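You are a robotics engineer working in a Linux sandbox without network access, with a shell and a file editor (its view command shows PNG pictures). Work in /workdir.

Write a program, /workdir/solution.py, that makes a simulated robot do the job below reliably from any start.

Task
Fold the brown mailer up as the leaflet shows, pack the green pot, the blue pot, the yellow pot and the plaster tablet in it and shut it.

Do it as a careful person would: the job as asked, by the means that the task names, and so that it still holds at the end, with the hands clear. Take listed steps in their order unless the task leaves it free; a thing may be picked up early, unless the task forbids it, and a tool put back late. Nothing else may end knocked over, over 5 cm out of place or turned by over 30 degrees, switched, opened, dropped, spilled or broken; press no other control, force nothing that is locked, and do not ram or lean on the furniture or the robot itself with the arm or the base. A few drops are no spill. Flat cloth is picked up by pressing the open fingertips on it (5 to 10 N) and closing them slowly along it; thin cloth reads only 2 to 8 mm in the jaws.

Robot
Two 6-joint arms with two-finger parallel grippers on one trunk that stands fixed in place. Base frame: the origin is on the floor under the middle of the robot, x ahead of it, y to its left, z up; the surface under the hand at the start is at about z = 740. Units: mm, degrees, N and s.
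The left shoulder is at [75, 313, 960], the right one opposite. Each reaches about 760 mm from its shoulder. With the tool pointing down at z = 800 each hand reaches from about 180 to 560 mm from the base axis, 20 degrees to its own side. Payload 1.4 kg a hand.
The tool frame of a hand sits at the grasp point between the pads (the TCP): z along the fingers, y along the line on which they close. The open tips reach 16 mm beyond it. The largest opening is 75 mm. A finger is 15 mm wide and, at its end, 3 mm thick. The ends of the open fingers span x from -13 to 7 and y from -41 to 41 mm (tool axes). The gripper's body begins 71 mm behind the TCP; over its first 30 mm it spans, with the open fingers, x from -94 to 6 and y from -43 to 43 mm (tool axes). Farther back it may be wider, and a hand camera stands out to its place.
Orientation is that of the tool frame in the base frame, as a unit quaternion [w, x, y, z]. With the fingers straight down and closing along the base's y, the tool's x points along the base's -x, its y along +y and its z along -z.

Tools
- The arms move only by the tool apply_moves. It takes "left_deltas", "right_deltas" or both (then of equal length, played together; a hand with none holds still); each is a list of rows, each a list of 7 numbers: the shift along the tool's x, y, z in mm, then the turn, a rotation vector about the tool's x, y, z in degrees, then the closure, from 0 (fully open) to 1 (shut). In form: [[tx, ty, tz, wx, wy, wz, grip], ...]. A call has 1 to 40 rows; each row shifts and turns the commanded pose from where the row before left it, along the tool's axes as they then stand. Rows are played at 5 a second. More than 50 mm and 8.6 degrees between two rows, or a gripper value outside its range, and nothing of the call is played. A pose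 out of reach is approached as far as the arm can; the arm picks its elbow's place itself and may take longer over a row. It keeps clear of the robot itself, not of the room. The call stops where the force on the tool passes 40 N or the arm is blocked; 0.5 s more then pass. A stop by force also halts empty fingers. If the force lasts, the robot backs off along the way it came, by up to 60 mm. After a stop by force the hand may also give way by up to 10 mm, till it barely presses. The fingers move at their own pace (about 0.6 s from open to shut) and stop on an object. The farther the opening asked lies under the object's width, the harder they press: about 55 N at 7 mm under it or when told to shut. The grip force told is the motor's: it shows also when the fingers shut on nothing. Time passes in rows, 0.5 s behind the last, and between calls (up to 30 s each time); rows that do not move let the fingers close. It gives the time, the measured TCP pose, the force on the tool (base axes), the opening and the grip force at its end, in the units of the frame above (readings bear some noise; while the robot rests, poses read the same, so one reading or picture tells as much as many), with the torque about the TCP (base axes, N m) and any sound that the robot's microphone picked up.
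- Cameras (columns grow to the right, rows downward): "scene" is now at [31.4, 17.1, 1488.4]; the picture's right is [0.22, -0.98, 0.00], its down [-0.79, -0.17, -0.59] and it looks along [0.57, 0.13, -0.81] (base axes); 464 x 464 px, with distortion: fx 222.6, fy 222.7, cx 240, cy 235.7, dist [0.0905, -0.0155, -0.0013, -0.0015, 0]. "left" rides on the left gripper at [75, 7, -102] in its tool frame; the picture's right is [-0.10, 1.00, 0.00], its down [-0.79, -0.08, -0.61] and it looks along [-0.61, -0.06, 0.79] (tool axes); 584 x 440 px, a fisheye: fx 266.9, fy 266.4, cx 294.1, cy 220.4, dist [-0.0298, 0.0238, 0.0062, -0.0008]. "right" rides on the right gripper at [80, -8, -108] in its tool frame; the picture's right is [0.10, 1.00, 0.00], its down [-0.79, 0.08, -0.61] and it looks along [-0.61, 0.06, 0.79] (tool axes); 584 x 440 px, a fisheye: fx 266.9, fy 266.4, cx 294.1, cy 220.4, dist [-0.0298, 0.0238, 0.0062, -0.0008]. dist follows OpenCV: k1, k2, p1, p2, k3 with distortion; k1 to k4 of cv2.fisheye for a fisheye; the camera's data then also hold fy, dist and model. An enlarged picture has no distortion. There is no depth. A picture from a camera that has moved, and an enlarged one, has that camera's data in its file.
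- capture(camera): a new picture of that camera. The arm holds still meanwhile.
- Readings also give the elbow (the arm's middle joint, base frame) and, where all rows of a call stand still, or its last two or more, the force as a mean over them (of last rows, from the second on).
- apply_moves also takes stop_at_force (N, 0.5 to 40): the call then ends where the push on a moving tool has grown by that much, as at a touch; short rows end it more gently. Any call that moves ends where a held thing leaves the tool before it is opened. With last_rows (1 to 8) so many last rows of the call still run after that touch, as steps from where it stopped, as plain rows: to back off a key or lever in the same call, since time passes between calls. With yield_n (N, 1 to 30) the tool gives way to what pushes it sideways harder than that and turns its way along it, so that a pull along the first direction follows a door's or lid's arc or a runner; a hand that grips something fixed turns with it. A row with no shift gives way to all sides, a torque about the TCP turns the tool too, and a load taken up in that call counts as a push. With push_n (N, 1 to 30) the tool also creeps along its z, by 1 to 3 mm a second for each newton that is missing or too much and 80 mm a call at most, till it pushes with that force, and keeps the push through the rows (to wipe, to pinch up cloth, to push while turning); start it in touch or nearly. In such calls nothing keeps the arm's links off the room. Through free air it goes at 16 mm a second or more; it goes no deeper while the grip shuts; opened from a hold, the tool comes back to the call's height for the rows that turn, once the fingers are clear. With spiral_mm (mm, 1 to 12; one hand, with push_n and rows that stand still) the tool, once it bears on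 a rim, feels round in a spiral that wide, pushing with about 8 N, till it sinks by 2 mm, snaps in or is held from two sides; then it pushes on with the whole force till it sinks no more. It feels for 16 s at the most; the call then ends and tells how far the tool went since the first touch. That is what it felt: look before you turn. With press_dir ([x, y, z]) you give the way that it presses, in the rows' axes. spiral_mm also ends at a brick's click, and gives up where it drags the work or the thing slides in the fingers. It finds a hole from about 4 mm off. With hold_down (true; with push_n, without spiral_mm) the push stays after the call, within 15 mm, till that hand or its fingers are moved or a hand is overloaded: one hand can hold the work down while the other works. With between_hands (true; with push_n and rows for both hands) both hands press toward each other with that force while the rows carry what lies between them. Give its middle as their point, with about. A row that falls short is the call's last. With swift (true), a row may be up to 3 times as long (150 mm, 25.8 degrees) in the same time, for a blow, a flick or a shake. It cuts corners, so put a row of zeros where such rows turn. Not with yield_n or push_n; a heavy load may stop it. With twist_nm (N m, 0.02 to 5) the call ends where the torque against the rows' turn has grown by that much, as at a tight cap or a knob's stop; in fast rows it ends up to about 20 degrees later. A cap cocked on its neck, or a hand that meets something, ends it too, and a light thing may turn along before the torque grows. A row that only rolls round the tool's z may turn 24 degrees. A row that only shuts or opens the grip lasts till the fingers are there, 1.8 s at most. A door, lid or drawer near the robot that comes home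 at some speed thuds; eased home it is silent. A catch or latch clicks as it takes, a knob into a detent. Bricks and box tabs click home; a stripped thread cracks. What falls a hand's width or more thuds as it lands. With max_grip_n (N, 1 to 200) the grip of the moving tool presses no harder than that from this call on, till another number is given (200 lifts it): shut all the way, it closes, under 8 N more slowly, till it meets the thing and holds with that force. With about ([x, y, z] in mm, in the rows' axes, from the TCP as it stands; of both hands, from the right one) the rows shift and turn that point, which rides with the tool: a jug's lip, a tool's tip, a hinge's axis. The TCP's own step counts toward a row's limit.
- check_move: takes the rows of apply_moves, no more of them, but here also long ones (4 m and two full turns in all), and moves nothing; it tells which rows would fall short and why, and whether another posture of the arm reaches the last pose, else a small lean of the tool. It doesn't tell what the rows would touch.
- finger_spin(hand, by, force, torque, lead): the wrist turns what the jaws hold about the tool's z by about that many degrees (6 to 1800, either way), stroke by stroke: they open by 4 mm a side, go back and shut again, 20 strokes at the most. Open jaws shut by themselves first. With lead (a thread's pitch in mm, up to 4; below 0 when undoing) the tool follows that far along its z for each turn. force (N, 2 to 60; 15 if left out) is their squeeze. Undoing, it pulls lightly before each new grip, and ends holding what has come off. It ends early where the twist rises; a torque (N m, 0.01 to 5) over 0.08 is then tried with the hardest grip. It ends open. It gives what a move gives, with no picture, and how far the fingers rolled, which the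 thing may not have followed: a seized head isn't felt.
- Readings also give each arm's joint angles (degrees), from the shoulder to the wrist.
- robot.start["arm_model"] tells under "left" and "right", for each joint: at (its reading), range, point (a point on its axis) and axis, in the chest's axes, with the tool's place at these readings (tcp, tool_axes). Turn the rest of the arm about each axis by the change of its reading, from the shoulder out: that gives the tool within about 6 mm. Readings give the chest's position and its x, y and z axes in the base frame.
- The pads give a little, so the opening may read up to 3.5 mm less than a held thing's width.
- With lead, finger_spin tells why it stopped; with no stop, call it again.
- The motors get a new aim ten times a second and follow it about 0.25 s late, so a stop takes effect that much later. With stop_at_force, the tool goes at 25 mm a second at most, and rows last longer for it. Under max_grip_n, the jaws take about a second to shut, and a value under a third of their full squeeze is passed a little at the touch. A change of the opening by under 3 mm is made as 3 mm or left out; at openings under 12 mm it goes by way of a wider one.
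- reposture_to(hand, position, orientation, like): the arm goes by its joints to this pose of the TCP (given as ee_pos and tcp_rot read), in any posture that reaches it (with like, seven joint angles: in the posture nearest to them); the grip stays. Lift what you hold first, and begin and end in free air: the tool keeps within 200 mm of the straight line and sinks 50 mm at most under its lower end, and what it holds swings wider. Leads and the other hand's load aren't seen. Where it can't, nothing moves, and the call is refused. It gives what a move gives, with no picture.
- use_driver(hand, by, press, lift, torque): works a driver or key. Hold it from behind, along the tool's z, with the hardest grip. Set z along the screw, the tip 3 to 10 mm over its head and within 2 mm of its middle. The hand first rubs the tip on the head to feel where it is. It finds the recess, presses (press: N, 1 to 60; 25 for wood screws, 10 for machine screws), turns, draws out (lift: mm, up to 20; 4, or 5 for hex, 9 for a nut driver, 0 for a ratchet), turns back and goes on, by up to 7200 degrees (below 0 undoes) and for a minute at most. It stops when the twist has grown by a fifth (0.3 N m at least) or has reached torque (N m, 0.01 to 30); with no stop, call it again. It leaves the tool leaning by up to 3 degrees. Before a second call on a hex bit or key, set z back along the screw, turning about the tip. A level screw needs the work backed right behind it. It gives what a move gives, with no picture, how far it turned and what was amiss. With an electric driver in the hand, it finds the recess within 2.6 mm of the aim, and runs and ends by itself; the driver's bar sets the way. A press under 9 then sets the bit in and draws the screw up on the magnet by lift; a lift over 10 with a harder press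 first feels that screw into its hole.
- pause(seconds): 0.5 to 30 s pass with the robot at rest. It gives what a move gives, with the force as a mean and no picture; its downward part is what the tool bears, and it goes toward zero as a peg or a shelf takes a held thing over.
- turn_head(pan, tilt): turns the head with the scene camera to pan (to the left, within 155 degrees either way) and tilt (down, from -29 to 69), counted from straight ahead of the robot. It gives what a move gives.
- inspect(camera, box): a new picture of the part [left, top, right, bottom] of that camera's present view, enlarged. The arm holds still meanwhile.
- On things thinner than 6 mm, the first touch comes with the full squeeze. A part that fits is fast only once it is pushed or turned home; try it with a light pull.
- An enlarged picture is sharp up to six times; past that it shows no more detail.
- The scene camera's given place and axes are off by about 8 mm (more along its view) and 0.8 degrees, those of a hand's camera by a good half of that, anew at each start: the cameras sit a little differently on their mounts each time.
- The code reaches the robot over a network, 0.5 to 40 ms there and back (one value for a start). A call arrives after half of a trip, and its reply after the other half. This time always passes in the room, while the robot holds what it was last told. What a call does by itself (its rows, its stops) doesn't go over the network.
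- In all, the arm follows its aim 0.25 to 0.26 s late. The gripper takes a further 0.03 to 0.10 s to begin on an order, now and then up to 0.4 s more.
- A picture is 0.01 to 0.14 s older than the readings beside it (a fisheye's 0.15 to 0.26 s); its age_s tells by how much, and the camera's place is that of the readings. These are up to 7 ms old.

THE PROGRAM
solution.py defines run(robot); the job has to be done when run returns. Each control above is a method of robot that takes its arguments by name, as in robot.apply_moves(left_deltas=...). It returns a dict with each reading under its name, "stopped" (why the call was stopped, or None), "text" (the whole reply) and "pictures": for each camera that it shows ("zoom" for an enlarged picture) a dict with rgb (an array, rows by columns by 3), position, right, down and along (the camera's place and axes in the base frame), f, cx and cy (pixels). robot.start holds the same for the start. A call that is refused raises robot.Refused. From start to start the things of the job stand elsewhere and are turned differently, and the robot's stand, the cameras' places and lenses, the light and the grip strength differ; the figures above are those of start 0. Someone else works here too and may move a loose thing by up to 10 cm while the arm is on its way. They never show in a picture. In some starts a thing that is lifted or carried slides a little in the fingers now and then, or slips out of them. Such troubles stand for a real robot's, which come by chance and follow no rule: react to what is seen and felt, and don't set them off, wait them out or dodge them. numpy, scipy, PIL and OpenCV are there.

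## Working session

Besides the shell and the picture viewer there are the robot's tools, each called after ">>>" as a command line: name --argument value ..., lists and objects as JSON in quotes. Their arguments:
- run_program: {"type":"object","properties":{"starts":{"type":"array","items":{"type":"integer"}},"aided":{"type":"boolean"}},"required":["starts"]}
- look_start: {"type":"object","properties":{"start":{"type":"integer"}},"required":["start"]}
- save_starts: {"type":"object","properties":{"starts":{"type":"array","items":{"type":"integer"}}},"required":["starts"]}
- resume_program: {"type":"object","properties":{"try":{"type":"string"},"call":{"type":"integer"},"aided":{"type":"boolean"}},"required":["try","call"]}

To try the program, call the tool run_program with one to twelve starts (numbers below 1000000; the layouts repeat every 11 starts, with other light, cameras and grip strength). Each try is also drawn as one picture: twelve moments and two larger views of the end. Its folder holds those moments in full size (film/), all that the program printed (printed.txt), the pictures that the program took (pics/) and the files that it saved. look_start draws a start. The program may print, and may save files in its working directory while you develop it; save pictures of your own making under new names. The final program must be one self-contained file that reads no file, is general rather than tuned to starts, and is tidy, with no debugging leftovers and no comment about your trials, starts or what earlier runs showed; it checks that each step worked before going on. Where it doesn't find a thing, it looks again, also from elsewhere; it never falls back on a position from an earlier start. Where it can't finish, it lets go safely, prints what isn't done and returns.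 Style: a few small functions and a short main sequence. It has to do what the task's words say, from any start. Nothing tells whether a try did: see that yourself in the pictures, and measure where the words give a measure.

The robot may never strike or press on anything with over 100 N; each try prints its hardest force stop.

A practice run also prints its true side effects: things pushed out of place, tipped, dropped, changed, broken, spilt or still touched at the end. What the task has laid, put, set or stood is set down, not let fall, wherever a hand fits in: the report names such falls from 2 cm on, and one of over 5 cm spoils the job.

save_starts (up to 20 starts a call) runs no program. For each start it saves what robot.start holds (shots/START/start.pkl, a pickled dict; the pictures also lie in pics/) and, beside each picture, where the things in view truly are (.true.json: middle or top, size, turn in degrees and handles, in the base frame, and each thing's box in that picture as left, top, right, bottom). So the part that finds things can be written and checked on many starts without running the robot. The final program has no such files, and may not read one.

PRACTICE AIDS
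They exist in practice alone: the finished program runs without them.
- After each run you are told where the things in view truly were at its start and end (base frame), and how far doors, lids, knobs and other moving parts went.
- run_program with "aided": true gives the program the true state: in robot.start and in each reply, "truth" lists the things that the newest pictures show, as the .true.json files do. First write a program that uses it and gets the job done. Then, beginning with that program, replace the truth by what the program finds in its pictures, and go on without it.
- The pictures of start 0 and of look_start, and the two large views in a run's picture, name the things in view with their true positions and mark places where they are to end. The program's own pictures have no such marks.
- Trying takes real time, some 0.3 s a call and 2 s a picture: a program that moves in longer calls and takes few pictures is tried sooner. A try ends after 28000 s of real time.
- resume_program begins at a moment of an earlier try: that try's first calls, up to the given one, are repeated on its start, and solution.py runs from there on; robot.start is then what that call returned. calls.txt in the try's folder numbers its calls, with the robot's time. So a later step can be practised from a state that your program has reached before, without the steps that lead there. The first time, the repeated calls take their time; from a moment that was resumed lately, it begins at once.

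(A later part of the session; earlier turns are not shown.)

```bash
cd /workdir && cat lg.py; python3 lg.py 079 25 wing shut | cut -c1-200
```

```text
"""python3 lg.py RUN [start|all] [from-step] [to-step] [regex]"""
import sys,glob,re
run=sys.argv[1]; a=sys.argv[2:]+[None]*4
for d in sorted(glob.glob(f'/workdir/runs/{run}_start*'),key=lambda d:int(d.split('start')[1])):
    if a[0] not in(None,'all') and d.split('start')[1] not in a[0].split(','): continue
    L=open(d+'/log.txt').read().split('\n'); print('#',d.split('/')[-1])
    if not a[1]:
        print(' '.join(l.split()[3]+':'+l.split()[0] for l in L if '== done' in l))
        for l in L:
            if 'TROUBLE' in l or 'leant' in l or 'Error' in l or 'letting go' in l or 'out of reach' in l: print(l[:150])
        continue
    on=a[1]=='-'
    for l in L:
        if on and (not a[3] or re.search(a[3],l)): print(re.sub(r' +',' ',l).replace('[ ','[')[:150])
        if f'== done {a[1]} ' in l: on=True
        if a[2] and f'== done {a[2]} ' in l: break
# 079_start25
489@815 look hold_lid - q0.96 [384 28 -91] err [0.9 1.1 -0.5] F87? B91? Lfe78? Lbe78? Lout90? Ltop81 Lin99? Rfe83/89 Rbe99/89 Rout90 Rtop69/80 Rin111/
490@821 . hold_lid 73 r [80 47 224] off [0 2 1] w41.5 F 1 
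492@821 look hold_lid r q0.71 [387 30 -91] err [4.1 3.3 -0.3] F88? B91? Lfe80? Lbe80? Lout90? Ltop79/82 Lin102? Rfe83/89 Rbe96/89 Rout89 Rtop69/80 Rin
493@825 . hold_lid 75 r [45 47 164] off [3 0 -1] w2.0 F 2 
494@826 . hold_lid 77 r [45 50 164] off [3 -2 -2] w2.0 F 8 
495@826 look hold_lid - q0.97 [385 28 -91] err [0.8 1.4 -0.3] F87? B91 Lfe78? Lbe80? Lout90? Ltop80? Lin102? Rfe83/89 Rbe97/89 Rout90 Rtop69/80 Rin111
496@833 . pinch_wing 88 l [195 72 140] off [2 4 1] w45.2 F 4 
498@833 look pinch_wing l q0.54 [379 30 -91] err [-4.8 2.6 -0.4] F87? B91 Lfe78? Lbe81? Lout90? Ltop80 Lin102? Rfe83/89 Rbe99? Rout90 Rtop69/80 Rin111
499@835 . pinch_wing 90 l [121 67 98] off [1 -2 -2] w45.2 F 6 
500@839 . pinch_wing 91 l [76 26 98] off [0 6 1] w45.2 F 7 Lwing143
501@840 . pinch_wing 93 l [74 27 98] off [-1 6 0] w36.0 F 5 
502@842 . pinch_wing 94 l [74 39 98] off [0 4 -2] w7.8 F 2 Lwing167
503@846 . crease_flap 125 r [45 37 152] off [2 1 2] w2.0 F 4 lid5 flap72
505@852 . crease_flap 127 r [85 -8 211] off [-2 1 1] w22.1 F 4 lid3 flap39
506@856 . fold_flap 132 r [60 45 220] off [0 -2 -1] w41.1 F 11 
508@856 look fold_flap r q0.85 [386 32 -91] err [2.9 2. 0.2] F89 B91 flap36/39 Lfe78? Lbe81? Lout90 Ltop80 Lin102/97 Lwing165 Rfe84? Rbe96? Rout89? Rt
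509@859 . fold_flap 136 r [35 27 176] off [0 5 -2] w41.1 F 10 
510@860 TROUBLE shut INJECTED
511@860 PRINT ('shutting the lid: INJECTED',)
513@863 . withdraw 173 l [118 42 203] off [0 -1 -2] w31.6 F 4 Lwing100
514@868 . withdraw 174 l [366 -103 203] off [2 -5 1] w75.1 F 4 
516@871 . withdraw 173 r [73 33 283] off [0 0 -1] w64.9 F 5 
517@876 . withdraw 174 r [433 -84 205] off [1 1 0] w75.1 F 4 
518@876 look attempt - q0.96 [385 29 -92] err [1.7 0.6 -0.7] F88? B93? flap36? Lfe77? Lbe81? Lout89 Ltop82 Lin105/97 Lwing101 Rfe83? Rbe93? Rout90? Rt
519@885 . lid_is_shut 166 r [190 0 130] off [0 0 -2] w75.1 F 2 
521@885 look lid_is_shut r q0.75 [385 32 -92] err [1.7 3.6 -0.5] F88 B93 flap36/39 Lfe78? Lbe81? Lout90? Ltop77? Lin110? Lwing102? Rfe83/89 Rbe93? Rou
522@885 look hold_lid - q0.96 [384 30 -92] err [1.3 1.1 -0.6] F88 B93 flap36/39 Lfe79? Lbe81? Lout90? Ltop77? Lin110? Lwing102? Rfe83/89 Rbe92? Rout90
523@890 . hold_lid 73 r [80 -9 207] off [1 0 1] w42.2 F 4 
525@890 look hold_lid r q0.59 [388 32 -92] err [5.1 3. -0.5] F88 B93 flap36/39 Lfe78? Lbe81? Lout90? Ltop73? Lin109? Lwing100 Rfe82/89 Rbe92? Rout88 R
526@894 . hold_lid 75 r [45 30 160] off [-1 1 1] w2.0 F 3 flap36
527@896 . hold_lid 77 r [45 50 164] off [-2 0 -2] w2.0 F 5 lid-2 flap4
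528@896 look hold_lid - q0.93 [381 31 -92] err [1.4 1.4 0.5] F88 B91 Lfe80? Lbe81? Lout90? Ltop73? Lin109? Lwing102 Rfe82/89 Rbe92? Rout90 Rtop71/80 R
529@900 . pinch_wing 88 l [195 72 140] off [1 -3 3] w44.9 F 6 
531@900 look pinch_wing l q0.60 [374 30 -92] err [-6. 0. 0.2] F88? B91 flap2 Lfe81? Lbe82? Lout89? Ltop74/82 Lin110? Lwing102 Rfe83/89 Rbe96? Rout90 R
532@902 . pinch_wing 90 l [121 67 98] off [1 1 1] w44.9 F 4 
533@906 . pinch_wing 91 l [76 26 98] off [-8 -1 4] w45.2 F 5 Lwing132
534@906 . pinch_wing 93 l [74 27 98] off [-8 3 5] w36.0 F 8 Lwing138
535@908 . pinch_wing 94 l [80 39 98] off [-8 5 3] w7.8 F 5 Lwing172
536@912 . crease_flap 125 r [45 37 152] off [-3 -3 2] w2.0 F 9 lid3 flap72
538@919 . crease_flap 127 r [85 -8 211] off [0 -1 -3] w22.1 F 6 flap39
539@923 . fold_flap 132 r [60 45 220] off [1 -2 0] w41.1 F 9 
541@923 look fold_flap r q0.81 [378 36 -92] err [3.2 1.6 -0.1] F89 B91 flap36 Lfe81/89 Lbe82? Lout90 Ltop73/82 Lin110/97 Lwing168/171 Rfe84? Rbe97? Ro
542@926 . fold_flap 136 r [35 28 176] off [0 4 -2] w41.1 F 9 
543@927 . fold_flap 137 r [35 16 169] off [-2 4 2] w43.9 F 7 lid5 flap46
544@928 . fold_flap 137 r [36 7 160] off [-4 5 5] w43.9 F 9 flap62
545@929 . fold_flap 137 r [39 3 148] off [-5 7 7] w43.9 F 10 flap83
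546@931 . fold_flap 137 r [40 1 136] off [-7 10 13] w40.8 F 9 flap97
547@932 . fold_flap 137 r [41 -1 126] off [-7 7 10] w37.7 F 6 flap121
548@932 . fold_flap 137 r [42 1 127] off [-4 3 8] w37.7 F 9 flap117
550@932 look fold_flap r q0.84 [375 39 -95] err [3.2 2.5 -0.5] F87? B92 lid4 flap115 Lfe82/89 Lbe82? Lout93/90 Ltop71/82 Lin109/97 Lwing168/171 Rfe82?
551@936 . leave_wing 99 l [215 10 150] off [-1 -2 -1] w45.2 F 10 lid7 flap114 Lwing103
552@936 look shut - q1.01 [378 41 -96] err [2.3 4.9 0.1] F87? B92 lid5 flap124/114 Lfe84? Lbe83? Lout94? Ltop70? Lin109? Lwing108/103 Rfe82/89 Rbe93/8
553@938 . lower_lid 150 r [40 10 124] off [2 -12 4] w34.0 F 6 lid15 flap118
554@939 . lower_lid 150 r [35 14 121] off [3 -13 0] w33.7 F 5 B92 lid23
555@941 . lower_lid 150 r [33 3 114] off [4 -11 -6] w33.3 F 3 lid38 flap110
556@942 . lower_lid 150 r [31 -10 105] off [4 -8 -10] w33.3 F 5 lid48
558@942 look lower_lid r q0.78 [399 42 -94] err [4.2 3.6 0.3] F86/90 B93 lid45 flap107 Lfe85? Lbe82? Lout93? Ltop71? Lin110? Lwing109/103 Rfe82/89 Rbe
559@943 . lower_lid 150 r [31 -22 92] off [7 -10 -12] w33.3 F 7 lid56
560@944 . lower_lid 150 r [28 -24 84] off [10 -11 -16] w33.3 F 6 lid65 flap106
561@945 . lower_lid 150 r [26 -25 77] off [12 -11 -17] w33.3 F 5 lid70
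562@946 . lower_lid 150 r [23 -26 70] off [11 -7 -11] w33.7 F 8 
564@946 look lower_lid r q0.90 [414 47 -91] err [0.5 2.9 -0.7] F89 B93 lid84/68 flap114/106 Lfe86? Lbe85? Lout94? Ltop71? Lin109? Lwing109/103 Rfe83/8
565@948 . lower_lid 156 r [35 -18 69] off [1 9 4] w50.3 F 6 flap101
566@951 . lower_lid 157 r [35 -20 51] off [0 12 14] w70.4 F 18 lid76
568@960 . lower_lid 159 r [35 -20 155] off [1 0 -2] w70.4 F 4 Lwing106
569@963 . shut 202 l [353 -127 197] off [2 -1 2] w75.1 F 4 
570@966 . lid_is_shut 166 r [190 0 130] off [-1 1 0] w75.1 F 5 
572@966 look lid_is_shut r q0.53 [411 39 -93] err [2.7 -2.9 0.1] F91 B94/91 lid80/76 flap85/100 Lfe84? Lbe86? Lout92? Ltop78? Lin111? Lwing95? Rfe83/8
573@974 . shut 204 r [445 -90 198] off [-1 -5 -1] w75.1 F 3 
574@975 == done shut 15:32:57
```

```bash
cd /workdir && python3 lg.py 079 27,31,24,23 wing shut 'look|TROUBLE' | cut -c1-220
```

```text
# 079_start23
380@669 look hold_lid - q0.96 [386 23 -91] err [1.1 0.9 -0.7] F87? B91? Lfe79? Lbe81? Lout90? Ltop75/81 Lin110? Rfe88 Rbe97/89 Rout90 Rtop75/81 Rin105
383@675 look hold_lid r q0.81 [387 25 -91] err [2.4 3.2 -0.5] F87? B91? Lfe81? Lbe81? Lout90? Ltop64/81 Lin110? Rfe88 Rbe98/89 Rout89 Rtop76/81 Rin105
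386@680 look hold_lid - q0.97 [387 23 -90] err [1.3 1.2 -0.2] F87? B92 Lfe79? Lbe81? Lout90? Ltop63? Lin110? Rfe89 Rbe97/89 Rout90 Rtop76/81 Rin104/98
389@687 look pinch_wing l q0.91 [387 22 -90] err [1.4 -0.1 -0.2] F89? B91 Lfe82? Lbe83? Lout90? Ltop63/81 Lin109? Rfe90? Rbe97/89 Rout90 Rtop76/81 Rin
399@710 look fold_flap r q0.84 [386 25 -90] err [0.4 1.3 0.2] F89? B90 flap36/39 Lfe82/89 Lbe83/89 Lout90 Ltop62/81 Lin109/98 Lwing165/168 Rfe90? Rbe9
405@718 TROUBLE shut INJECTED
413@734 look attempt - q0.98 [384 24 -95] err [1.6 1.5 -0.2] F86? B93? flap43? Lfe80/89 Lbe83? Lout91 Ltop64/81 Lin111/98 Lwing101 Rfe89? Rbe94? Rout8
416@742 look lid_is_shut r q0.81 [385 26 -95] err [3.5 4. -0.2] F86/90 B94 lid1 flap42/47 Lfe84? Lbe82? Lout93? Ltop69? Lin115? Lwing103? Rfe89 Rbe93/
417@742 look hold_lid - q0.98 [384 25 -95] err [1.7 2.4 -0.1] F86/90 B94 lid1/4 flap43/47 Lfe82? Lbe82? Lout92? Ltop69? Lin115? Lwing102? Rfe89 Rbe94/
420@748 look hold_lid r q0.79 [384 25 -96] err [1.8 2.9 -0.3] F87 B92? lid3 flap43/47 Lfe83? Lbe83? Lout93? Ltop66? Lin117? Lwing103 Rfe89 Rbe94/89 Ro
423@755 look hold_lid - q0.95 [383 26 -95] err [0.9 2.8 0.3] F87? B92 Lfe83? Lbe83? Lout93? Ltop66? Lin117? Lwing104 Rfe88 Rbe93/89 Rout88 Rtop78/81 R
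426@759 look pinch_wing l q0.67 [381 21 -95] err [-0.9 -2. -0.1] F90? B91 Lfe83? Lbe84? Lout91? Ltop69/81 Lin120? Lwing102 Rfe88? Rbe94/89 Rout89 Rtop
436@782 look fold_flap r q0.88 [381 25 -95] err [0.3 1.1 -0.6] F90? B91 flap33 Lfe83/89 Lbe84/89 Lout90 Ltop66/81 Lin119/98 Lwing167/172 Rfe88? Rbe98?
445@791 look fold_flap r q0.85 [378 29 -98] err [-0.6 0.2 -0.2] F88? B93 lid3 flap114 Lfe79/89 Lbe84/89 Lout91 Ltop66/81 Lin120/98 Lwing167/172 Rfe88?
447@795 look shut - q0.98 [380 30 -99] err [1.4 1.1 -0.3] F86? B94/90 lid4/8 flap121/116 Lfe80? Lbe84? Lout91? Ltop66? Lin120? Lwing105 Rfe88 Rbe96/89
453@800 look lower_lid r q0.60 [398 29 -96] err [4.4 1.1 0.1] F86/90 B93 lid56/41 flap126/118 Lfe84? Lbe83? Lout93? Ltop68? Lin122? Lwing103? Rfe88 Rb
459@804 look lower_lid r q0.83 [408 31 -94] err [-0.1 0.6 -0.2] F88 B94 lid81/69 flap90/112 Lfe86? Lbe84? Lout94? Ltop67? Lin120? Lwing103? Rfe88 Rbe9
467@824 look lid_is_shut r q0.89 [407 30 -95] err [1.9 0.8 0.1] F89 B93 lid90 flap85/88 Lfe85? Lbe84? Lout90? Ltop74? Lin114? Lwing95? Rfe88 Rbe94/89 
# 079_start24
360@643 look hold_lid - q0.98 [399 22 -91] err [2.4 -0.5 -0.5] F88? B91? Lfe99? Lbe92? Lout89? Ltop83 Lin97? Rfe83/89 Rbe97/89 Rout90 Rtop64/91 Rin114
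363@650 look hold_lid r q0.74 [401 25 -91] err [4.2 2.5 -0.4] F89? B91? Lfe98? Lbe92? Lout90? Ltop81/86 Lin99? Rfe83/89 Rbe96/89 Rout90 Rtop64/91 Rin1
366@655 look hold_lid - q0.97 [401 22 -91] err [1.8 -0.5 -0.1] F88? B92 Lfe98? Lbe92? Lout89? Ltop80? Lin99? Rfe83/89 Rbe97/89 Rout90 Rtop64/91 Rin114
369@662 look pinch_wing l q0.64 [396 22 -91] err [-2.8 0.1 -0.2] F89? B92 Lfe98? Lbe93? Lout89? Ltop80/86 Lin100? Rfe83? Rbe98/89 Rout91 Rtop64/91 Rin
379@686 look fold_flap r q0.91 [400 25 -91] err [3. 0.5 -0.4] F89? B91 flap36 Lfe97/90 Lbe94/89 Lout89 Ltop79/86 Lin101/94 Lwing164/168 Rfe85? Rbe96? 
388@695 look fold_flap r q0.94 [399 27 -93] err [3.2 0.4 -0.1] F88? B93? lid4/8 flap119 Lfe99/90 Lbe98/89 Lout90 Ltop79/86 Lin100/94 Lwing164/169 Rfe8
390@698 look shut - q1.03 [404 25 -95] err [1.6 -0.1 -0.4] F88? B94/91 lid5/9 flap123/117 Lfe99? Lbe101? Lout90? Ltop79? Lin100? Lwing100 Rfe85/89 Rbe
396@704 look lower_lid r q0.52 [406 26 -94] err [-0.3 2.1 0.2] F91 B86/92 lid51/27 flap112/131 Lfe95? Lbe101? Lout90? Ltop80? Lin102? Lwing101? Rfe84/
400@709 TROUBLE shut INJECTED
408@726 look attempt - q0.92 [386 12 -102] err [1.6 -1.1 -0.1] F107? B93? lid47? flap19? Lfe95/90 Lbe101? Lout90 Ltop80/86 Lin102? Lwing86/99 Rfe84? R
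411@734 look lid_is_shut r q0.80 [386 13 -102] err [1.1 0.2 -0.2] F108/90 B93 lid38/41 flap77 Lfe95? Lbe101? Lout90? Ltop82? Lin102? Lwing87? Rfe84/89
414@741 look open_lid r q0.70 [388 11 -102] err [3.7 -1.8 -0.5] F108/90 B93 lid38/41 flap74 Lfe95? Lbe101? Lout89? Ltop81? Lin102? Lwing89? Rfe85/89 R
418@754 look open_lid - q0.86 [385 27 -106] err [1.7 -0.5 -0.2] F104/90 B92 lid42/32 flap11/71 Lfe93? Lbe101? Lout90? Ltop81? Lin103? Lwing90? Rfe85/8
419@754 look hold_lid - q0.89 [386 30 -106] err [2.6 2.7 -0.1] F88 B92 lid43/32 flap9/71 Lfe95? Lbe102? Lout93? Ltop80? Lin102? Lwing91? Rfe85/89 Rbe1
422@759 look hold_lid r q0.68 [386 29 -106] err [3.2 1.1 -0.2] F89 B92 lid46/32 flap11/71 Lfe93? Lbe102? Lout94? Ltop79? Lin102? Lwing89? Rfe85/89 Rbe
423@768 TROUBLE shut the lid is not in the hand
429@777 look attempt - q0.92 [394 31 -107] err [3.5 3.4 -0.1] F88? B92? lid91? flap108? Lfe87 Lbe102? Lout94/89 Ltop79/86 Lin101/94 Lwing89/99 Rfe83? 
432@784 look lid_is_shut r q0.84 [393 31 -107] err [2.8 3.5 -0.1] F89 B91 lid91/35 flap83/60 Lfe87? Lbe102? Lout94? Ltop71? Lin100? Lwing89? Rfe81/89 
# 079_start27
344@604 look hold_lid - q0.99 [380 -27 -90] err [1. 0.3 0.2] F88? B91? Lfe97? Lbe101? Lout90 Ltop90/81 Lin102? Rfe81? Rbe81/89 Rout90 Rtop60/88 Rin117
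347@610 look hold_lid r q0.84 [382 -25 -90] err [2.3 2.7 0.2] F89? B91 Lfe97? Lbe101? Lout90? Ltop90/81 Lin102? Rfe82? Rbe83/89 Rout89 Rtop60/88 Rin11
350@615 look hold_lid - q0.95 [381 -27 -90] err [1.4 -0.4 0. ] F88 B92 Lfe97? Lbe101? Lout89? Ltop90? Lin102? Rfe81? Rbe83/89 Rout90 Rtop60/88 Rin117/
353@621 look pinch_wing l q0.65 [376 -27 -90] err [-3.2 -0.2 0.1] F89? B91 Lfe97? Lbe100? Lout89? Ltop89/81 Lin100? Rfe81/89 Rbe83? Rout91 Rtop60/88 R
363@646 look fold_flap r q0.83 [376 -24 -90] err [0.6 1.2 0.1] F89 B90 flap37/40 Lfe96? Lbe100? Lout89 Ltop90/81 Lin100 Lwing161/166 Rfe84? Rbe85? Rou
372@655 look fold_flap r q0.92 [378 -24 -91] err [3.6 0.2 0.3] F88? B93 lid4 flap119 Lfe97/89 Lbe101? Lout90 Ltop91/81 Lin100 Lwing161/168 Rfe84? Rbe8
374@659 look shut - q0.98 [377 -26 -91] err [1.9 -1.6 -0. ] F88 B93 lid5 flap124/120 Lfe96? Lbe99? Lout88? Ltop86? Lin96? Lwing110/130 Rfe82/89 Rbe90?
380@663 look lower_lid r q0.78 [388 -20 -92] err [2.5 2.2 -0.3] F89 B93 lid49/34 flap103/120 Lfe95? Lbe97? Lout94? Ltop86? Lin96? Lwing111/127 Rfe83/8
386@667 look lower_lid r q0.77 [400 -16 -91] err [0.1 2.7 0. ] F88 B94 lid85/69 flap114/107 Lfe89? Lbe96? Lout94? Ltop87? Lin96? Lwing111/98 Rfe81/89 
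388@671 TROUBLE shut INJECTED
396@686 look attempt - q1.05 [404 -18 -92] err [1.8 -0.8 0.2] F86? B93? lid89? flap112? Lfe87? Lbe95? Lout89 Ltop89/82 Lin99? Lwing120? Rfe82/89 Rbe93
399@693 look lid_is_shut r q0.89 [403 -16 -92] err [0.6 1.2 0.2] F87 B94 lid82/79 flap114/99 Lfe86? Lbe94? Lout90? Ltop90? Lin97? Lwing120/98 Rfe83/89
# 079_start31
414@707 look hold_lid - q1.01 [382 25 -92] err [2. -0.6 -0.1] F88? B91? Lfe78? Lbe92? Lout90? Ltop84? Lin98? Rfe83/89 Rbe83/89 Rout90 Rtop60/83 Rin120
417@713 look hold_lid r q0.91 [384 25 -92] err [3.7 -0.1 -0. ] F89? B92? Lfe80? Lbe93? Lout90? Ltop83 Lin99? Rfe83/89 Rbe84/89 Rout89 Rtop60/83 Rin120
420@718 look hold_lid - q1.01 [382 25 -92] err [2.5 -0.5 -0. ] F88? B92 Lfe78? Lbe92? Lout90? Ltop83? Lin99? Rfe83/89 Rbe84/89 Rout90 Rtop59/83 Rin120
423@725 look pinch_wing l q0.73 [379 26 -92] err [-0.6 0.2 -0.1] F89? B91 Lfe81? Lbe91? Lout89? Ltop83 Lin99? Rfe83? Rbe84/89 Rout90 Rtop59/83 Rin120/
433@748 look fold_flap r q0.95 [380 26 -92] err [3.4 -0.4 0.6] F89? B90 flap37/40 Lfe81/89 Lbe91 Lout89 Ltop82 Lin100 Lwing162/167 Rfe83? Rbe84? Rout8
442@756 look fold_flap r q0.67 [384 26 -94] err [5.6 -2.4 0.8] F87? B94? lid3/7 flap115 Lfe79/89 Lbe91 Lout89 Ltop83 Lin100/97 Lwing162/168 Rfe83? Rbe
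444@760 look shut - q1.01 [383 28 -95] err [2.7 -1. -0.3] F87? B93 lid3 flap115 Lfe79? Lbe90? Lout90? Ltop83? Lin100? Lwing101 Rfe83/89 Rbe83/89 Rout9
446@762 TROUBLE shut INJECTED
454@778 look attempt - q1.01 [382 28 -95] err [2.3 -0.8 0.6] F88? B93? flap66? Lfe79/89 Lbe92? Lout90 Ltop82 Lin100/97 Lwing102 Rfe83? Rbe83? Rout90? 
457@786 look lid_is_shut r q0.86 [383 29 -95] err [3.3 0.5 0.6] F88? B93? flap66/70 Lfe79? Lbe92? Lout90? Ltop79? Lin104? Lwing102? Rfe83/89 Rbe83/89 
458@786 look hold_lid - q1.01 [382 28 -95] err [2.6 -0.8 0.7] F88? B93? flap66/70 Lfe77? Lbe91? Lout90? Ltop79? Lin103? Lwing102? Rfe83/89 Rbe83/89 Ro
461@793 look hold_lid r q0.81 [382 28 -95] err [2.5 -0.6 0.6] F88 B92 flap66/70 Lfe81? Lbe92? Lout91? Ltop79? Lin103? Lwing102? Rfe82/89 Rbe83/89 Rout
464@800 look hold_lid - q0.97 [381 30 -96] err [2.4 0.4 0.5] F88? B90 flap1/5 Lfe79? Lbe92? Lout91? Ltop79? Lin102? Lwing102 Rfe83/89 Rbe83/89 Rout89 
467@804 look pinch_wing l q0.69 [376 28 -96] err [-2.4 -1.5 0.3] F90? B90 flap1/5 Lfe82? Lbe91? Lout89? Ltop80 Lin103? Lwing102 Rfe84? Rbe84/89 Rout90
477@828 look fold_flap r q0.90 [377 33 -96] err [3.5 -0.4 -0.2] F90? B90 flap32 Lfe82/89 Lbe91 Lout89 Ltop80 Lin103/97 Lwing162/167 Rfe84? Rbe84? Rout
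486@837 look fold_flap r q0.78 [379 33 -99] err [3.2 -1.1 0.4] F88? B92 lid-0/9 flap102/110 Lfe78/89 Lbe92 Lout90 Ltop79/82 Lin102/97 Lwing162/168 Rfe
488@841 look shut - q0.99 [379 35 -99] err [2.4 0.3 -0.1] F88? B97/91 lid0/9 flap98/110 Lfe77? Lbe91? Lout90? Ltop80? Lin103? Lwing102 Rfe84/89 Rbe84/
494@845 look lower_lid r q0.62 [386 33 -99] err [5.9 -1.9 0.1] F89 B93 lid49/38 flap138/118 Lfe77? Lbe91? Lout90? Ltop80? Lin104? Lwing102? Rfe83/89 R
500@849 look lower_lid r q0.73 [396 31 -97] err [4. -1.4 -0. ] F89 B93 lid85/68 flap114/106 Lfe85? Lbe89? Lout94? Ltop83? Lin107? Lwing102? Rfe82/89 R
508@868 look lid_is_shut r q0.65 [398 30 -96] err [4.3 -2.4 0.6] F88? B93? lid82/77 flap113/99 Lfe84? Lbe87? Lout93? Ltop83? Lin105? Lwing95? Rfe82/89
```

```bash
cd /workdir && cat src/g_lay.py
```

```text
from f_move import *

# ---------------------------------------------------------------- getting ready

SURVEY = [(19, 11, 113, 31, 83, -107), (62, 32, 97, 37, 130, -74), (12, 40, 83, 66, 47, 12), (6, 24, 107, 36, 43, 76), (39, 54, 48, 78, 88, 105)]
SQUARE = -90                      # the mailer's turn when its front faces the robot
FLAT = SQUARE - 15                # while its front edge is lifted
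ASKEW = SQUARE + 58               # and while its back wall is creased
NOOKS = [[np.array([(-150, -54, 0), (-.7, -.7, 0)]) * (s, 1, 1), np.array(other) * (s, 1, 1)]      # pairs of (place, way out)
         for other in ([(150, 54, 0), (.7, .7, 0)], [(93, 194, 0), (.8, .6, 0)]) for s in (1, -1)]


def yaw_of(pose):
    return bearing(pose.Q[:, 0])


def sight_blank(rig, camera, view, blank):
    """A sighting of the flat blank by a camera whose errors are not yet known, if it is a good one."""
    best = []
    for start in (blank, find_mailer(view, blank, blank.pose.p, 120, yaw_of(blank.pose) + np.arange(-30, 31, 5))):
        model, info = fit([view], start, np.r_[20, 20, 20, 4, 4, 4, [.01] * len(HINGES)], (32, 26, 20, 14, 9, 6, 4, 3, 3))
        best.append((*support([view], model), model, info))
    found, due, model, info = max(best, key=lambda b: b[0])
    at = view.pose if camera == 'scene' else rig.hands[camera].seen_from
    return [sighting(camera, at, view, model, info)] if found > max(60, .7 * due) else []


def find_blank(rig):
    view = rig.from_head()
    rig.mailer = find_mailer(view, Mailer(Pose()), vec(470, 30, 0), 260, range(0, 360, 5))
    return sight_blank(rig, 'scene', rig.from_head(grid(rig.mailer.pose(MIDDLE), 260, 260).reshape(-1, 3)), rig.mailer)


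def survey(rig):
    """Looks at the flat blank from many sides, to learn where cameras and fingers truly are."""
    rig.note(rig.robot.turn_head(pan=0, tilt=60))
    for hand in rig.hands.values():
        hand.home()
    sightings = find_blank(rig)
    require(sightings, 'the flat mailer is not to be seen')
    for h, hand in rig.hands.items():
        seen = []
        for q in SURVEY:
            hand.go(*hand.swing(vec(q), OPEN), step=48)
            view = rig.from_hand(hand)
            seen += sight_blank(rig, h, view, rig.mailer)
            fingers, info = fit([view], Fingers(view.pose @ hand.mount.inv(), OPEN), vec(15, 15, 15, 1.5, 1.5, 1.5), (12, 9, 6, 4, 3, 2, 1.5, 1.5))
            if support([view], fingers, 1)[0] > 42:
                sightings.append(sighting(h, hand.seen_from, view, fingers, info))
        hand.home()
        require(len(seen) > 2, 'the hand\'s camera does not show the mailer')
        sightings += seen
    before = rig.mailer.pose
    sightings += find_blank(rig)
    require(np.linalg.norm(rig.mailer.pose.p - before.p) < 12, 'the mailer was moved')
    place, rig.head, _ = calibrate(rig.hands, before, sightings)
    rig.mailer = Mailer(place)
    for hand in rig.hands.values():
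        hand.goal = hand.joints()
    rig.table = find_table(rig.from_head(), rig.mailer)


def search(rig, names):
    """Where things are: as the head sees them, with the hands out of the way, or else as a hand sees them from above."""
    found = {}

    def scan(view, middle):
        for name in names:
            seen = find_thing(view, name, middle, 250)
            found[name] = max(found.get(name, seen), seen, key=lambda s: s[0])
        return min(score for score, _ in found.values()) > .56

    for hand in rig.hands.values():
        if not (rig.holder and rig.holder.hand is hand):
            hand.home()
    middles = [vec(rig.table.front + 190, y, TABLE) for y in (rig.table.left - 210, rig.table.left - 580)]
    good = [scan(rig.from_head(grid(middle, 230, 230).reshape(-1, 3)), middle) for middle in middles][-1]
    for hand in rig.hands.values():
        for y in (-330, -120):
            if not good and not rig.holder:
                hand.travel(hand.upright(vec(400, y * SIGN[hand.h], TABLE + 260), 10, OPEN))
                good = scan(rig.from_hand(hand), vec(480, y * SIGN[hand.h], 0))
                hand.home()
    for name, (score, _) in found.items():
        require(score > .45, f'the {name} is not to be seen')
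    return {name: pose for name, (_, pose) in found.items()}


Grasp = namedtuple('Grasp', 'hand lean twist')
Load = namedtuple('Load', 'hand held place yaw')      # a thing in a hand, and where it came from


def grasp_aim(grasp, name, thing, height):
    """The aim that has the pads at the middle of a thing; without a twist, the tablet is taken by its ends."""
    aim = grasp.hand.upright(thing.p, grasp.lean, OPEN)
    Q = turn(0, 0, wrap(grasp.twist + (name == TABLET) * (yaw_of(thing) - bearing(aim.pose.Q[:, 1])), 180)) @ aim.pose.Q
    return aim._replace(pose=Pose(thing.p + (height + THINGS[name].grip) * Z - Q @ (-3, 0, 4), Q))


def choose_grasp(rig, name, thing):
    hand = min(rig.hands.values(), key=lambda hand: np.linalg.norm(thing.p - hand.points[0]))
    for lean, twist in product((19, 25, 12, 31, 37, 43, 49, 55), (0, 90) if name == TABLET else (0, 45, -45, 80, -80)):
        if all(hand.reaches(grasp_aim(Grasp(hand, lean, twist), name, thing, z)) for z in (0, 60, 120)):
            return Grasp(hand, lean, twist)
    raise Trouble(f'the {name} is out of reach')


def easy(grasp):
    return grasp.lean < 28


def pick(rig, name, thing):
    """Takes a thing up; gives the hand and the thing's pose in it."""
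    grasp, height = choose_grasp(rig, name, thing), 120
    hand = grasp.hand
    hand.travel(grasp_aim(grasp, name, thing, height))
    for _ in range(6):
        before, (score, thing) = thing, find_thing(rig.from_hand(hand), name, thing.p, 130)
        require(score > .45, f'the {name} is not where it was')
        stayed = np.linalg.norm(thing.p - before.p) < (9 if height < 120 else 25)
        if stayed and height < 120:
            break
        height, grasp = 45 if stayed else 120, grasp if stayed else choose_grasp(rig, name, thing)
        require(grasp.hand is hand, f'the {name} was moved')
        hand.go(grasp_aim(grasp, name, thing, height), step=35)
    hand.go(*(grasp_aim(grasp, name, thing, z) for z in (40, 18, 0)), step=12)
    hand.go(hand.aim._replace(width=0), max_grip_n=30)
    if abs(hand.width() - (32 if grasp.twist == 90 else THINGS[name].width)) > 10:
        hand.let_go(OPEN, 0, 110 * Z)
        raise Trouble(f'the {name} is not in the hand')
    held = hand.pose().inv() @ thing
    held.p[1] -= (held.p + held.Q[:, 2] * 18)[1]
    rig.load = Load(hand, held, thing.p, bearing(hand.aim.pose.Q[:, 1]))
    return hand, held


def carrying(hand, held, p, yaw):
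    """The aim that has a held thing upright with its foot at p and the jaws' line at a bearing."""
    Q = turn(0, 0, yaw - bearing(held.Q[1])) @ held.Q.T
    return Aim(Pose(p - Q @ held.p, Q), 0, vec(1, 0, 16), NONE)


def carry(hand, held, place, yaw, height=40):
    """Lifts a held thing and brings it over a place, turning the jaws' line to a bearing."""
    foot, start = (hand.aim.pose @ held).p * (1, 1, 0) + place * Z, bearing(hand.aim.pose.Q[:, 1])
    hand.go(*(carrying(hand, held, foot + (place - foot) * t + height * Z, start + wrap(yaw - start) * t) for t in np.linspace(0, 1, 5)), step=30)
    require(hand.width() > 20, 'a thing slipped out')


def set_down(rig, hand, held, place, yaw):
    hand.go(*(carrying(hand, held, place + z * Z, yaw) for z in (40, 12, 5, -1)), step=7)
    rig.load = None
    hand.let_go(hand.width() + 22, 0, 90 * Z)


def park(rig, name, thing, place):
    hand, held = pick(rig, name, thing)
    yaw = bearing(hand.upright(place, 0, 0).pose.Q[:, 1])
    carry(hand, held, place, yaw)
    set_down(rig, hand, held, place, yaw)


def work_places(rig):
    """Where the flat blank is to lie, where the tray is folded, and where it is packed and shut."""
    front, y = rig.table.front, np.clip(rig.table.left - 370, -45, 25)
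    far = max(0, front - 282)
    return [on_table(400 + far, max(y, 0) + 15 + far / 5, FLAT), *(on_table(max(x, front + 52), y, SQUARE) for x in (400, 388))]


def between(a, b, t):
    """The blank part of the way from one place to another, turning about its middle."""
    yaw = yaw_of(a) + wrap(yaw_of(b) - yaw_of(a)) * t
    return on_table(*(a(MIDDLE) * (1 - t) + b(MIDDLE) * t - turn(0, 0, yaw) @ MIDDLE)[:2], yaw)


def through(*stops):
    return [stops[0]] + [between(a, b, t) for a, b in zip(stops, stops[1:]) for t in np.linspace(0, 1, 7)[1:]]


def route(rig):
    """The places that the flat blank is slid through. A big turn is made near the table's front, with no panel quite over its edge."""
    here, goal = rig.mailer.pose, work_places(rig)[0]
    spin, stops = wrap(FLAT - yaw_of(here)), [here]
    for yaw in np.linspace(FLAT - spin, FLAT, int(abs(spin) / 30) + 1)[:-1] if abs(spin) > 45 else ():
        near = min(max(P @ turn(0, 0, yaw + d)[0] for P in outline - MIDDLE) for outline in OUTLINES for d in (-15, 0, 15))
        stops.append(on_table(*((max(395, rig.table.front + 15 - near), goal.p[1], 0) - turn(0, 0, yaw) @ MIDDLE)[:2], yaw))
    return through(*stops, goal)


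def room_needed(rig):
    """For the points of the table: how far each is from where the mailer and the hands will sweep."""
    flat, work, _ = work_places(rig)
    shapes = [place(s) for place in route(rig) + through(flat, on_table(*work.p[:2], ASKEW), work) for s in OUTLINES]
    shapes += [work([(-u, -70, 0), (u, -70, 0), (u, v, 0), (-u, v, 0)]) for u, v in ((255, 45), (170, 260))]
    clear = np.ones(rig.table.room.shape, np.uint8)
    for shape in shapes:
        cv2.fillPoly(clear, [np.int32((shape - rig.table.points[0, 0])[:, :2] / 2.5)], 0)
    return cv2.distanceTransform(clear, cv2.DIST_L2, 5) * 2.5


def set_aside(rig, name, things, apart):
    """Moves a thing to the nearest place that is free, in easy reach and apart from the work."""
    points, table = rig.table.points, rig.table
    reach = np.min([np.linalg.norm((points - hand.points[0])[..., :2], axis=2) for hand in rig.hands.values()], 0)
    gaps = {n: np.linalg.norm(points - thing.p, axis=2) for n, thing in things.items()}
    others = np.min([gaps[n] for n in things if n != name] + [0 * reach + 99], 0)
    room = np.where(gaps[name] < 60, np.minimum(table.left - points[..., 1], points[..., 0] - table.front), table.room)
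    lack = sum(np.maximum(0, a) for a in (48 - apart, 35 - room, 78 - others, reach - 470, 335 - points[..., 0]))
    cost = 30 * lack + .3 * gaps[name] - np.minimum(apart, 75) - np.minimum(room, 70) + 9e3 * (points[..., 1] * things[name].p[1] < 0)
    park(rig, name, things[name], points.reshape(-1, 3)[cost.argmin()])


def clear_table(rig):
    """Sets the things that are in the way, or hard to take, to the side."""
    for _ in range(9):
        things = search(rig, THINGS)
        rig.table = find_table(rig.from_head(), rig.mailer)
        apart = room_needed(rig)
        awkward = [name for name, thing in things.items() if not easy(choose_grasp(rig, name, thing))
                   or apart.flat[np.linalg.norm(rig.table.points - thing.p, axis=2).argmin()] < 32]
        if not awkward:
            return
        set_aside(rig, min(awkward, key=lambda name: things[name].p[0]), things, apart)
    raise Trouble('there is no room on the table')


def slide(rig, way):
    """Slides the flat blank along a way, as far as the arms can, between two fingertips set into opposite nooks of its outline."""
    def over(hand, p):
        return hand.upright(p, hand.lean_to_reach(p) + 4, 0)

    def followed(pair):
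        """How far a pair of nooks can be followed, and whether the front one's push turns the blank the right way."""
        helps = np.clip(round(wrap(yaw_of(way[-1]) - yaw_of(way[0])) / 6), -1, 1) * np.sign(min(pair, key=lambda nook: nook[0, 1])[0, 0])
        for i, place in enumerate(way):
            P = place(np.array(pair)[:, 0])
            skew = abs(wrap(bearing(P[0] - P[1]) - 90))
            if (skew > 60 or P[:, 0].min() < rig.table.front + 20 or P[:, 1].max() > rig.table.left - 25
                    or not all(hand.reaches(over(hand, p)) for hand, p in zip(hands, P))):
                return i, helps
        return len(way), helps, -skew

    def aims(*stops):
        return {hand: [over(hand, place(nook + gap * out + z * Z)) for place, gap, z in stops] for hand, (nook, out) in zip(hands, pair)}

    def lag(hand):
        return np.linalg.norm(hand.lag()[:2])

    def skimming(hand, aim):
        """Just in touch with the table; a tip that lags has dug in and is eased up."""
        return [shifted(aim, (hand.tip()[2] - 3 + np.clip(.5 * lag(hand) - 7, 0, 12)) * Z)]

    hands = list(rig.hands.values())
    pair = max((pair[::k] for pair in NOOKS for k in (1, -1)), key=followed)
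    first, *way = way[:max(1, followed(pair)[0])]
    require(way, 'the mailer lies out of reach')
    for hand, (aim,) in aims((first, 16, 55)).items():
        hand.travel(aim)
    rig.move(aims(*[(first, 16, z) for z in (35, 22, 14, 9, 5, 1, -3)]), 25)
    for place in [first, *way[(len(way) - 1) % 2::2]]:
        rig.move({hand: skimming(hand, aim) for hand, (aim,) in aims((place, -5, 0)).items()}, 12)
        if max(map(lag, hands)) > 45:
            break
    rig.mailer = Mailer(place, rig.mailer.angles)
    rig.move({hand: [shifted(hand.aim, z * Z - hand.lag()) for z in (5, 14, 55)] for hand in hands}, 25)


def lay_square(rig):
    """Brings the flat blank in front of the robot, with its lid at the far side."""
    for _ in range(12):
        rig.look()
        way = route(rig)
        off = way[0].minus(way[-1])
        if max(-14, rig.table.front + 108 - way[-1].p[0]) < off[0] < 14 and -15 < off[1] < 30 and abs(off[5]) < 6:
            return
        slide(rig, way)
    raise Trouble('the mailer does not slide')
```

```bash
cd /workdir && python3 lg.py 079 26 clear walls 'look|TROUBLE|get_under [0-9]+ l \[42 -[4-9]' | cut -c1-110; python3 lg.py 079 25 clear walls 'look|TROUBLE' | cut -c1-110
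```

```text
# 079_start26
62@109 look raise_walls - q0.98 [490 75 -117] err [-0.2 0. -0. ] 
63@109 look lay_square - q0.98 [490 75 -117] err [-0.3 0. -0. ] 
72@123 look lay_square - q0.98 [481 69 -112] err [0.4 0.3 0.9] 
81@132 look lay_square - q0.98 [481 66 -112] err [0.2 0.2 0.3] 
90@142 look lay_square - q0.98 [481 65 -112] err [0.1 -0.7 0.4] 
99@151 look lay_square - q0.98 [481 65 -112] err [0.1 -0.7 0.4] 
108@160 look lay_square - q0.98 [481 65 -112] err [-0.1 -0.1 0.5] 
117@170 look lay_square - q0.98 [481 63 -111] err [-0.5 -0.7 0.2] 
126@179 look lay_square - q0.98 [481 64 -111] err [-0.4 0.2 0.2] 
135@188 look lay_square - q0.98 [481 64 -111] err [-0.4 0.2 0.2] 
144@198 look lay_square - q0.98 [481 64 -111] err [-0.4 0.2 0.2] 
153@207 look lay_square - q0.98 [481 64 -111] err [-0.4 0.2 0.2] 
162@216 look lay_square - q0.98 [481 64 -111] err [-0.5 0.3 0.2] 
170@226 TROUBLE walls the mailer does not slide
178@239 look attempt - q0.98 [481 64 -111] err [-0.9 -0.2 0.2] 
179@239 look raise_walls - q0.98 [481 64 -111] err [-1. -0.2 0.2] 
180@239 look lay_square - q0.97 [481 64 -111] err [-1.1 -0.2 0.2] 
189@252 look lay_square - q0.98 [481 64 -111] err [-0.7 -0.3 0.3] 
198@262 look lay_square - q0.98 [481 63 -111] err [0.1 -0.5 0.5] 
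203@270 look get_under l q0.95 [480 62 -111] err [-0.5 -0.8 0.2] 
210@286 look get_under l q0.94 [483 63 -112] err [-0.7 -0.8 0.1] 
224@333 look crease_back - q0.93 [437 28 -89] err [1.2 -0. 0.3] F81 B75
# 079_start25
102@172 look raise_walls - q0.96 [544 138 93] err [-0.1 0.1 0. ] 
103@172 look lay_square - q0.96 [544 138 93] err [-0.1 -0. 0. ] 
117@193 look lay_square - q0.94* [493 107 103] err [-0.5 0.5 -0.2] 
134@214 look lay_square - q0.97* [471 36 143] err [-0.1 0.7 -0.1] 
145@229 look lay_square - q0.93 [464 84 159] err [-0.1 1.2 0.1] 
156@242 look lay_square - q0.96 [487 82 176] err [-0.3 1.2 -0.5] 
172@262 look lay_square - q0.97* [499 101 -145] err [0.3 1.2 -0.5] 
182@275 look lay_square - q0.98* [528 35 -143] err [0.4 0.2 0. ] 
192@288 look lay_square - q0.98* [517 41 -136] err [0.5 0.4 -0.3] 
201@301 look lay_square - q0.98 [439 51 -108] err [-0.2 0.2 0.2] 
206@309 look get_under l q0.92 [438 49 -109] err [-1.1 -1. -0. ] 
213@325 look get_under l q0.86 [441 49 -110] err [-1.3 -1.3 -0.3] 
227@372 look crease_back - q0.94 [417 26 -90] err [-0.1 0.6 -0.4] F80 B76/72
```

```bash
cd /workdir && python3 lg.py 079 26 clear walls | sed -n '1,42p' | cut -c1-110; python3 lg.py 079 32 clear walls | grep -n -B14 -A14 "TROUBLE" | cut -c1-130
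```

```text
# 079_start26
62@109 look raise_walls - q0.98 [490 75 -117] err [-0.2 0. -0. ] 
63@109 look lay_square - q0.98 [490 75 -117] err [-0.3 0. -0. ] 
64@112 . slide 258 l [161 -65 55] off [-3 0 -1] w0.0 F 3 
65@116 . slide 258 r [161 65 55] off [-4 -4 1] w0.0 F 2 
66@118 . slide 259 l [161 -65 -3] off [-2 1 4] w0.0 F 6 
66@118 . slide 259 r [161 65 -3] off [-4 -3 3] w0.0 F 5 
67@118 . slide 261 l [147 -50 -2] off [2 -6 3] w0.0 F 7 
67@118 . slide 261 r [146 51 -3] off [9 9 3] w0.0 F 7 
68@119 . slide 261 l [137 -59 -2] off [9 2 4] w0.0 F 8 
68@119 . slide 261 r [148 63 -2] off [9 0 3] w0.0 F 4 
69@120 . slide 261 l [127 -67 -1] off [14 6 3] w0.0 F 9 
69@120 . slide 261 r [149 75 -3] off [9 -12 3] w0.0 F 6 
70@121 . slide 261 l [116 -74 -1] off [19 1 3] w0.0 F 12 
70@121 . slide 261 r [148 87 -2] off [10 -22 3] w0.0 F 10 
71@123 . slide 265 l [165 -45 57] off [0 -1 -1] w0.0 F 3 
71@123 . slide 265 r [152 27 56] off [-1 -1 -3] w0.0 F 4 
72@123 look lay_square - q0.98 [481 69 -112] err [0.4 0.3 0.9] 
73@124 . slide 258 l [161 -65 55] off [1 3 0] w0.0 F 2 
74@126 . slide 258 r [161 65 55] off [0 -1 -2] w0.0 F 8 
75@127 . slide 259 l [161 -65 -3] off [1 0 4] w0.0 F 6 
75@127 . slide 259 r [161 65 -3] off [-1 1 3] w0.0 F 3 
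76@129 . slide 261 l [147 -50 -2] off [11 -11 4] w0.0 F 6 
76@129 . slide 261 r [146 51 -3] off [10 12 4] w0.0 F 9 
77@130 . slide 261 l [141 -53 -1] off [16 -8 3] w0.0 F 7 
77@130 . slide 261 r [147 60 -2] off [10 4 4] w0.0 F 7 
78@130 . slide 261 l [136 -56 1] off [15 -4 1] w0.0 F 12 
78@130 . slide 261 r [147 70 -1] off [11 -4 3] w0.0 F 10 
79@131 . slide 261 l [130 -58 -1] off [16 0 3] w0.0 F 6 
79@131 . slide 261 r [147 80 -2] off [12 -14 3] w0.0 F 2 
80@132 . slide 265 l [162 -49 57] off [4 -1 -3] w0.0 F 3 
80@132 . slide 265 r [157 36 56] off [-1 -2 -4] w0.0 F 3 
81@132 look lay_square - q0.98 [481 66 -112] err [0.2 0.2 0.3] 
82@134 . slide 258 l [161 -65 55] off [4 -1 0] w0.0 F 2 
83@135 . slide 258 r [161 65 55] off [-2 0 -3] w0.0 F 8 
84@137 . slide 259 l [161 -65 -3] off [3 0 4] w0.0 F 5 
84@137 . slide 259 r [161 65 -3] off [-1 0 3] w0.0 F 5 
85@138 . slide 261 l [147 -50 -2] off [11 -11 4] w0.0 F 8 
85@138 . slide 261 r [146 51 -3] off [9 10 3] w0.0 F 10 
86@139 . slide 261 l [142 -53 -1] off [14 -8 3] w0.0 F 12 
86@139 . slide 261 r [146 60 -3] off [10 2 4] w0.0 F 7 
87@140 . slide 261 l [138 -56 0] off [11 -3 3] w0.0 F 5 
73-125@194 . slide 261 r [79 -69 4] off [5 4 2] w0.0 F 8 
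74-126@196 . slide 261 l [248 23 2] off [-15 6 2] w0.0 F 6 
75-126@196 . slide 261 r [45 -78 2] off [6 4 3] w0.0 F 8 
76-127@197 . slide 261 l [229 75 2] off [8 -13 0] w0.0 F 10 
77-127@197 . slide 261 r [12 -119 2] off [4 8 3] w0.0 F 3 
78-128@198 . slide 261 l [194 121 1] off [12 -12 1] w0.0 F 9 
79-128@198 . slide 261 r [-34 -144 2] off [6 10 3] w0.0 F 6 
80-129@200 . slide 261 l [147 155 1] off [10 -8 1] w0.0 F 16 
81-129@200 . slide 261 r [-85 -149 3] off [7 6 2] w0.0 F 2 
82-130@202 . slide 265 l [145 38 56] off [-3 0 -4] w0.0 F 7 
83-130@202 . slide 265 r [144 -42 60] off [0 1 -1] w0.0 F 3 
84-132@202 look lay_square - q0.98* [407 -52 -63] err [-0.5 0.1 -0.4] 
85-133@204 ! left hand out of reach, approached as far as the arm can row 7 (row 7: the arm would meet the other arm; short by 28.
86-134@204 . slide 258 l [161 -65 55] off [-27 75 36] w0.0 F 2 
87:134@204 TROUBLE walls the arms were in each other's way
88-135@204 PRINT ("raising the front and back walls: the arms were in each other's way",)
89-137@206 ! left hand out of reach, approached as far as the arm can row 1 (row 1: the arm would meet the other arm; short by 2.0
90-138@207 . withdraw 173 l [140 8 211] off [-5 2 -120] w0.0 F 1 
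91-138@207 PRINT ('while letting go:', Trouble("the arms were in each other's way"))
92-140@209 ! right hand out of reach, approached as far as the arm can row 5 (row 5: the arm would meet the other arm; short by 17
93-141@210 . withdraw 173 r [17 -108 179] off [0 0 -111] w24.1 F 1 
94-141@210 PRINT ('while letting go:', Trouble("the arms were in each other's way"))
95-143@211 ! left hand out of reach, approached as far as the arm can row 1 (row 1: the arm would meet the other arm; short by 2.0
96-144@212 . withdraw 173 l [140 9 211] off [-5 2 -120] w24.1 F 1 
97-144@212 PRINT ('while letting go:', Trouble("the arms were in each other's way"))
98-146@215 . withdraw 173 r [17 -113 188] off [1 -1 -1] w47.9 F 5 
99-147@218 . withdraw 174 r [257 -263 199] off [-2 -1 1] w75.0 F 2 
100-149@222 . withdraw 173 l [140 10 211] off [2 -1 -3] w47.9 F 9 
101-150@226 . withdraw 174 l [456 100 201] off [-1 0 0] w75.0 F 3 
```

```bash
cd /workdir && python3 lg.py 079 26 rollR rollL | cut -c1-175
```

```text
# 079_start26
343@584 . get_under_left 289 l [260 -12 60] off [-8 12 20] w0.0 F 4 B87
345@584 look get_under_left l q0.74 [494 41 -88] err [1.3 -0.8 1. ] F86 B88 Lfe100? Lbe93? Rfe90 Rbe90 Rout96/90 Rtop82 Rin98/101
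346@586 . get_under_left 296 r [105 -11 17] off [-2 0 0] w8.9 F 7 
347@589 . get_under_left 297 l [190 -12 30] off [-12 12 22] w0.0 F 7 Lout8 Ltop4 Lin3
348@590 . get_under_left 298 r [102 -11 17] off [3 -4 -4] w8.9 F 12 Lout24 Ltop9 Lin8
349@590 look get_under_left - q0.82 [498 38 -89] err [5.5 1. 0.5] F85? B87? Lfe99 Lbe90 Lout-1/24 Ltop0/9 Lin0/8 Rfe90 Rbe90 Rout96/90 Rtop82 Rin98
350@594 . roll_side 242 l [96 -12 78] off [-4 10 36] w61.7 F 5 Lout90
351@598 . roll_side 243 l [86 -12 13] off [3 20 38] w23.9 F 7 Lout76 Ltop2 Lin2
352@600 . roll_side 244 l [98 -12 13] off [2 16 36] w2.8 F 7 Lout87 Ltop-4 Lin-1
353@603 . roll_left 309 r [104 -17 97] off [5 0 -1] w25.6 F 4 Lout82 Ltop0 Rin98
354@606 . roll_left 310 r [430 -216 211] off [-2 -1 1] w74.6 F 4 lid0
355@608 . seat_tab 260 l [99 -12 13] off [-20 14 35] w2.8 F 10 Ltop4
356@609 . seat_tab 260 l [99 -12 13] off [-41 21 36] w3.8 F 11 Ltop10
357@611 . seat_tab 260 l [99 -12 13] off [-17 17 38] w2.8 F 5 Lout79 Ltop3
358@613 . seat_tab 260 l [99 -12 13] off [-22 12 37] w2.8 F 13 Lout86
359@614 . seat_tab 260 l [99 -12 13] off [-25 10 36] w3.0 F 12 lid-2 Lbe99 Lout91 Ltop8
360@615 . seat_tab 260 l [99 -12 13] off [-25 11 36] w3.6 F 13 Lfe103 Lbe103 Ltop12
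361@617 . seat_tab 260 l [99 -12 13] off [-15 14 37] w2.8 F 6 lid0 Lfe99 Lbe98 Lout80 Ltop2
362@620 . seat_tab 260 l [99 -12 13] off [-30 16 35] w3.2 F 13 Lout83 Ltop6
363@621 . seat_tab 260 l [99 -12 13] off [-36 16 36] w3.4 F 14 Lout91 Ltop10
364@622 . seat_tab 261 l [99 -12 13] off [-18 16 37] w2.8 F 6 Lout81 Ltop3
364@622 TROUBLE rollL the left tab did not click
365@622 PRINT ('rolling the left wall over: the left tab did not click',)
367@626 . withdraw 173 l [82 -31 162] off [1 0 -1] w26.5 F 3 Lout50 Lin1
368@630 . withdraw 174 l [369 -200 199] off [-2 -1 1] w74.5 F 2 
371@630 look attempt - q0.98* [496 -26 -83] err [0.8 -0.3 0.7] F85? B88? Lfe99? Lbe93? Lout48? Lin6/1 Rfe91 Rbe90? Rout91 Rtop79 Rin100
372@641 . pinch_wall 249 r [81 -12 100] off [-2 -1 0] w35.6 F 3 
374@641 look pinch_wall r q0.95 [496 -26 -82] err [0.8 -0.2 0.9] F85 B88 Lfe99? Lbe94? Lout48? Lin6? Rfe92 Rbe90 Rout89 Rtop79 Rin100
375@646 . pinch_wall 251 r [99 -12 13] off [0 -2 -2] w8.8 F 3 Rtop82
376@651 . get_under_left 289 l [260 -12 60] off [0 0 -1] w0.0 F 4 
378@651 look get_under_left l q0.65 [498 -28 -82] err [3.7 -6.1 -0.1] F85 B87 Lfe98? Lbe93? Lout48? Rfe92 Rbe90? Rout105/90 Rtop82 Rin100
379@652 . get_under_left 296 r [99 -15 18] off [0 0 -1] w8.8 F 8 
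380@655 . get_under_left 297 l [190 -12 30] off [0 0 -2] w0.0 F 6 
381@657 . get_under_left 298 r [95 -15 16] off [2 -4 -3] w8.8 F 13 
382@657 look get_under_left - q0.97 [496 -27 -82] err [3.3 0.1 0.8] F86 B87? Lfe99 Lbe95? Lout48 Lin4 Rfe92 Rbe90? Rout105/90 Rtop82 Rin100
383@660 . roll_side 242 l [96 -12 78] off [7 3 -1] w61.8 F 6 Lout91 Ltop9 Lin6
384@664 . roll_side 243 l [86 -12 13] off [-5 7 5] w24.1 F 6 Lfe94 Lbe94 Ltop98 Lin56
385@666 . roll_side 244 l [98 -12 13] off [-4 7 8] w20.0 F 6 Lfe90 Lbe90 Lout89 Lin62
386@669 . roll_left 309 r [102 -16 97] off [2 0 -2] w25.9 F 5 
387@672 . roll_left 310 r [331 -254 214] off [-3 -1 2] w74.6 F 5 
388@674 . seat_tab 260 l [99 -12 13] off [-10 3 3] w21.4 F 14 lid-2 Lfe95 Lbe96 Lout91 Ltop90 Lin70
389@676 . seat_tab 260 l [99 -12 13] off [-20 6 2] w14.3 F 10 Lfe90 Lbe90 Ltop78 Lin102
390@678 . seat_tab 260 l [99 -12 13] off [-4 3 1] w8.9 F 2 Ltop76 Lin105
391@680 ! heard click
391@680 . seat_tab 260 l [99 -12 13] off [-8 2 0] w10.6 F 12 F87 Ltop82 Lin98
392@682 . seat_tab 261 l [99 -12 13] off [-6 4 0] w9.1 F 6 
393@684 . roll_left 312 l [93 -8 98] off [0 -2 -3] w26.0 F 4 F89
394@685 == done rollL 15:27:38
```

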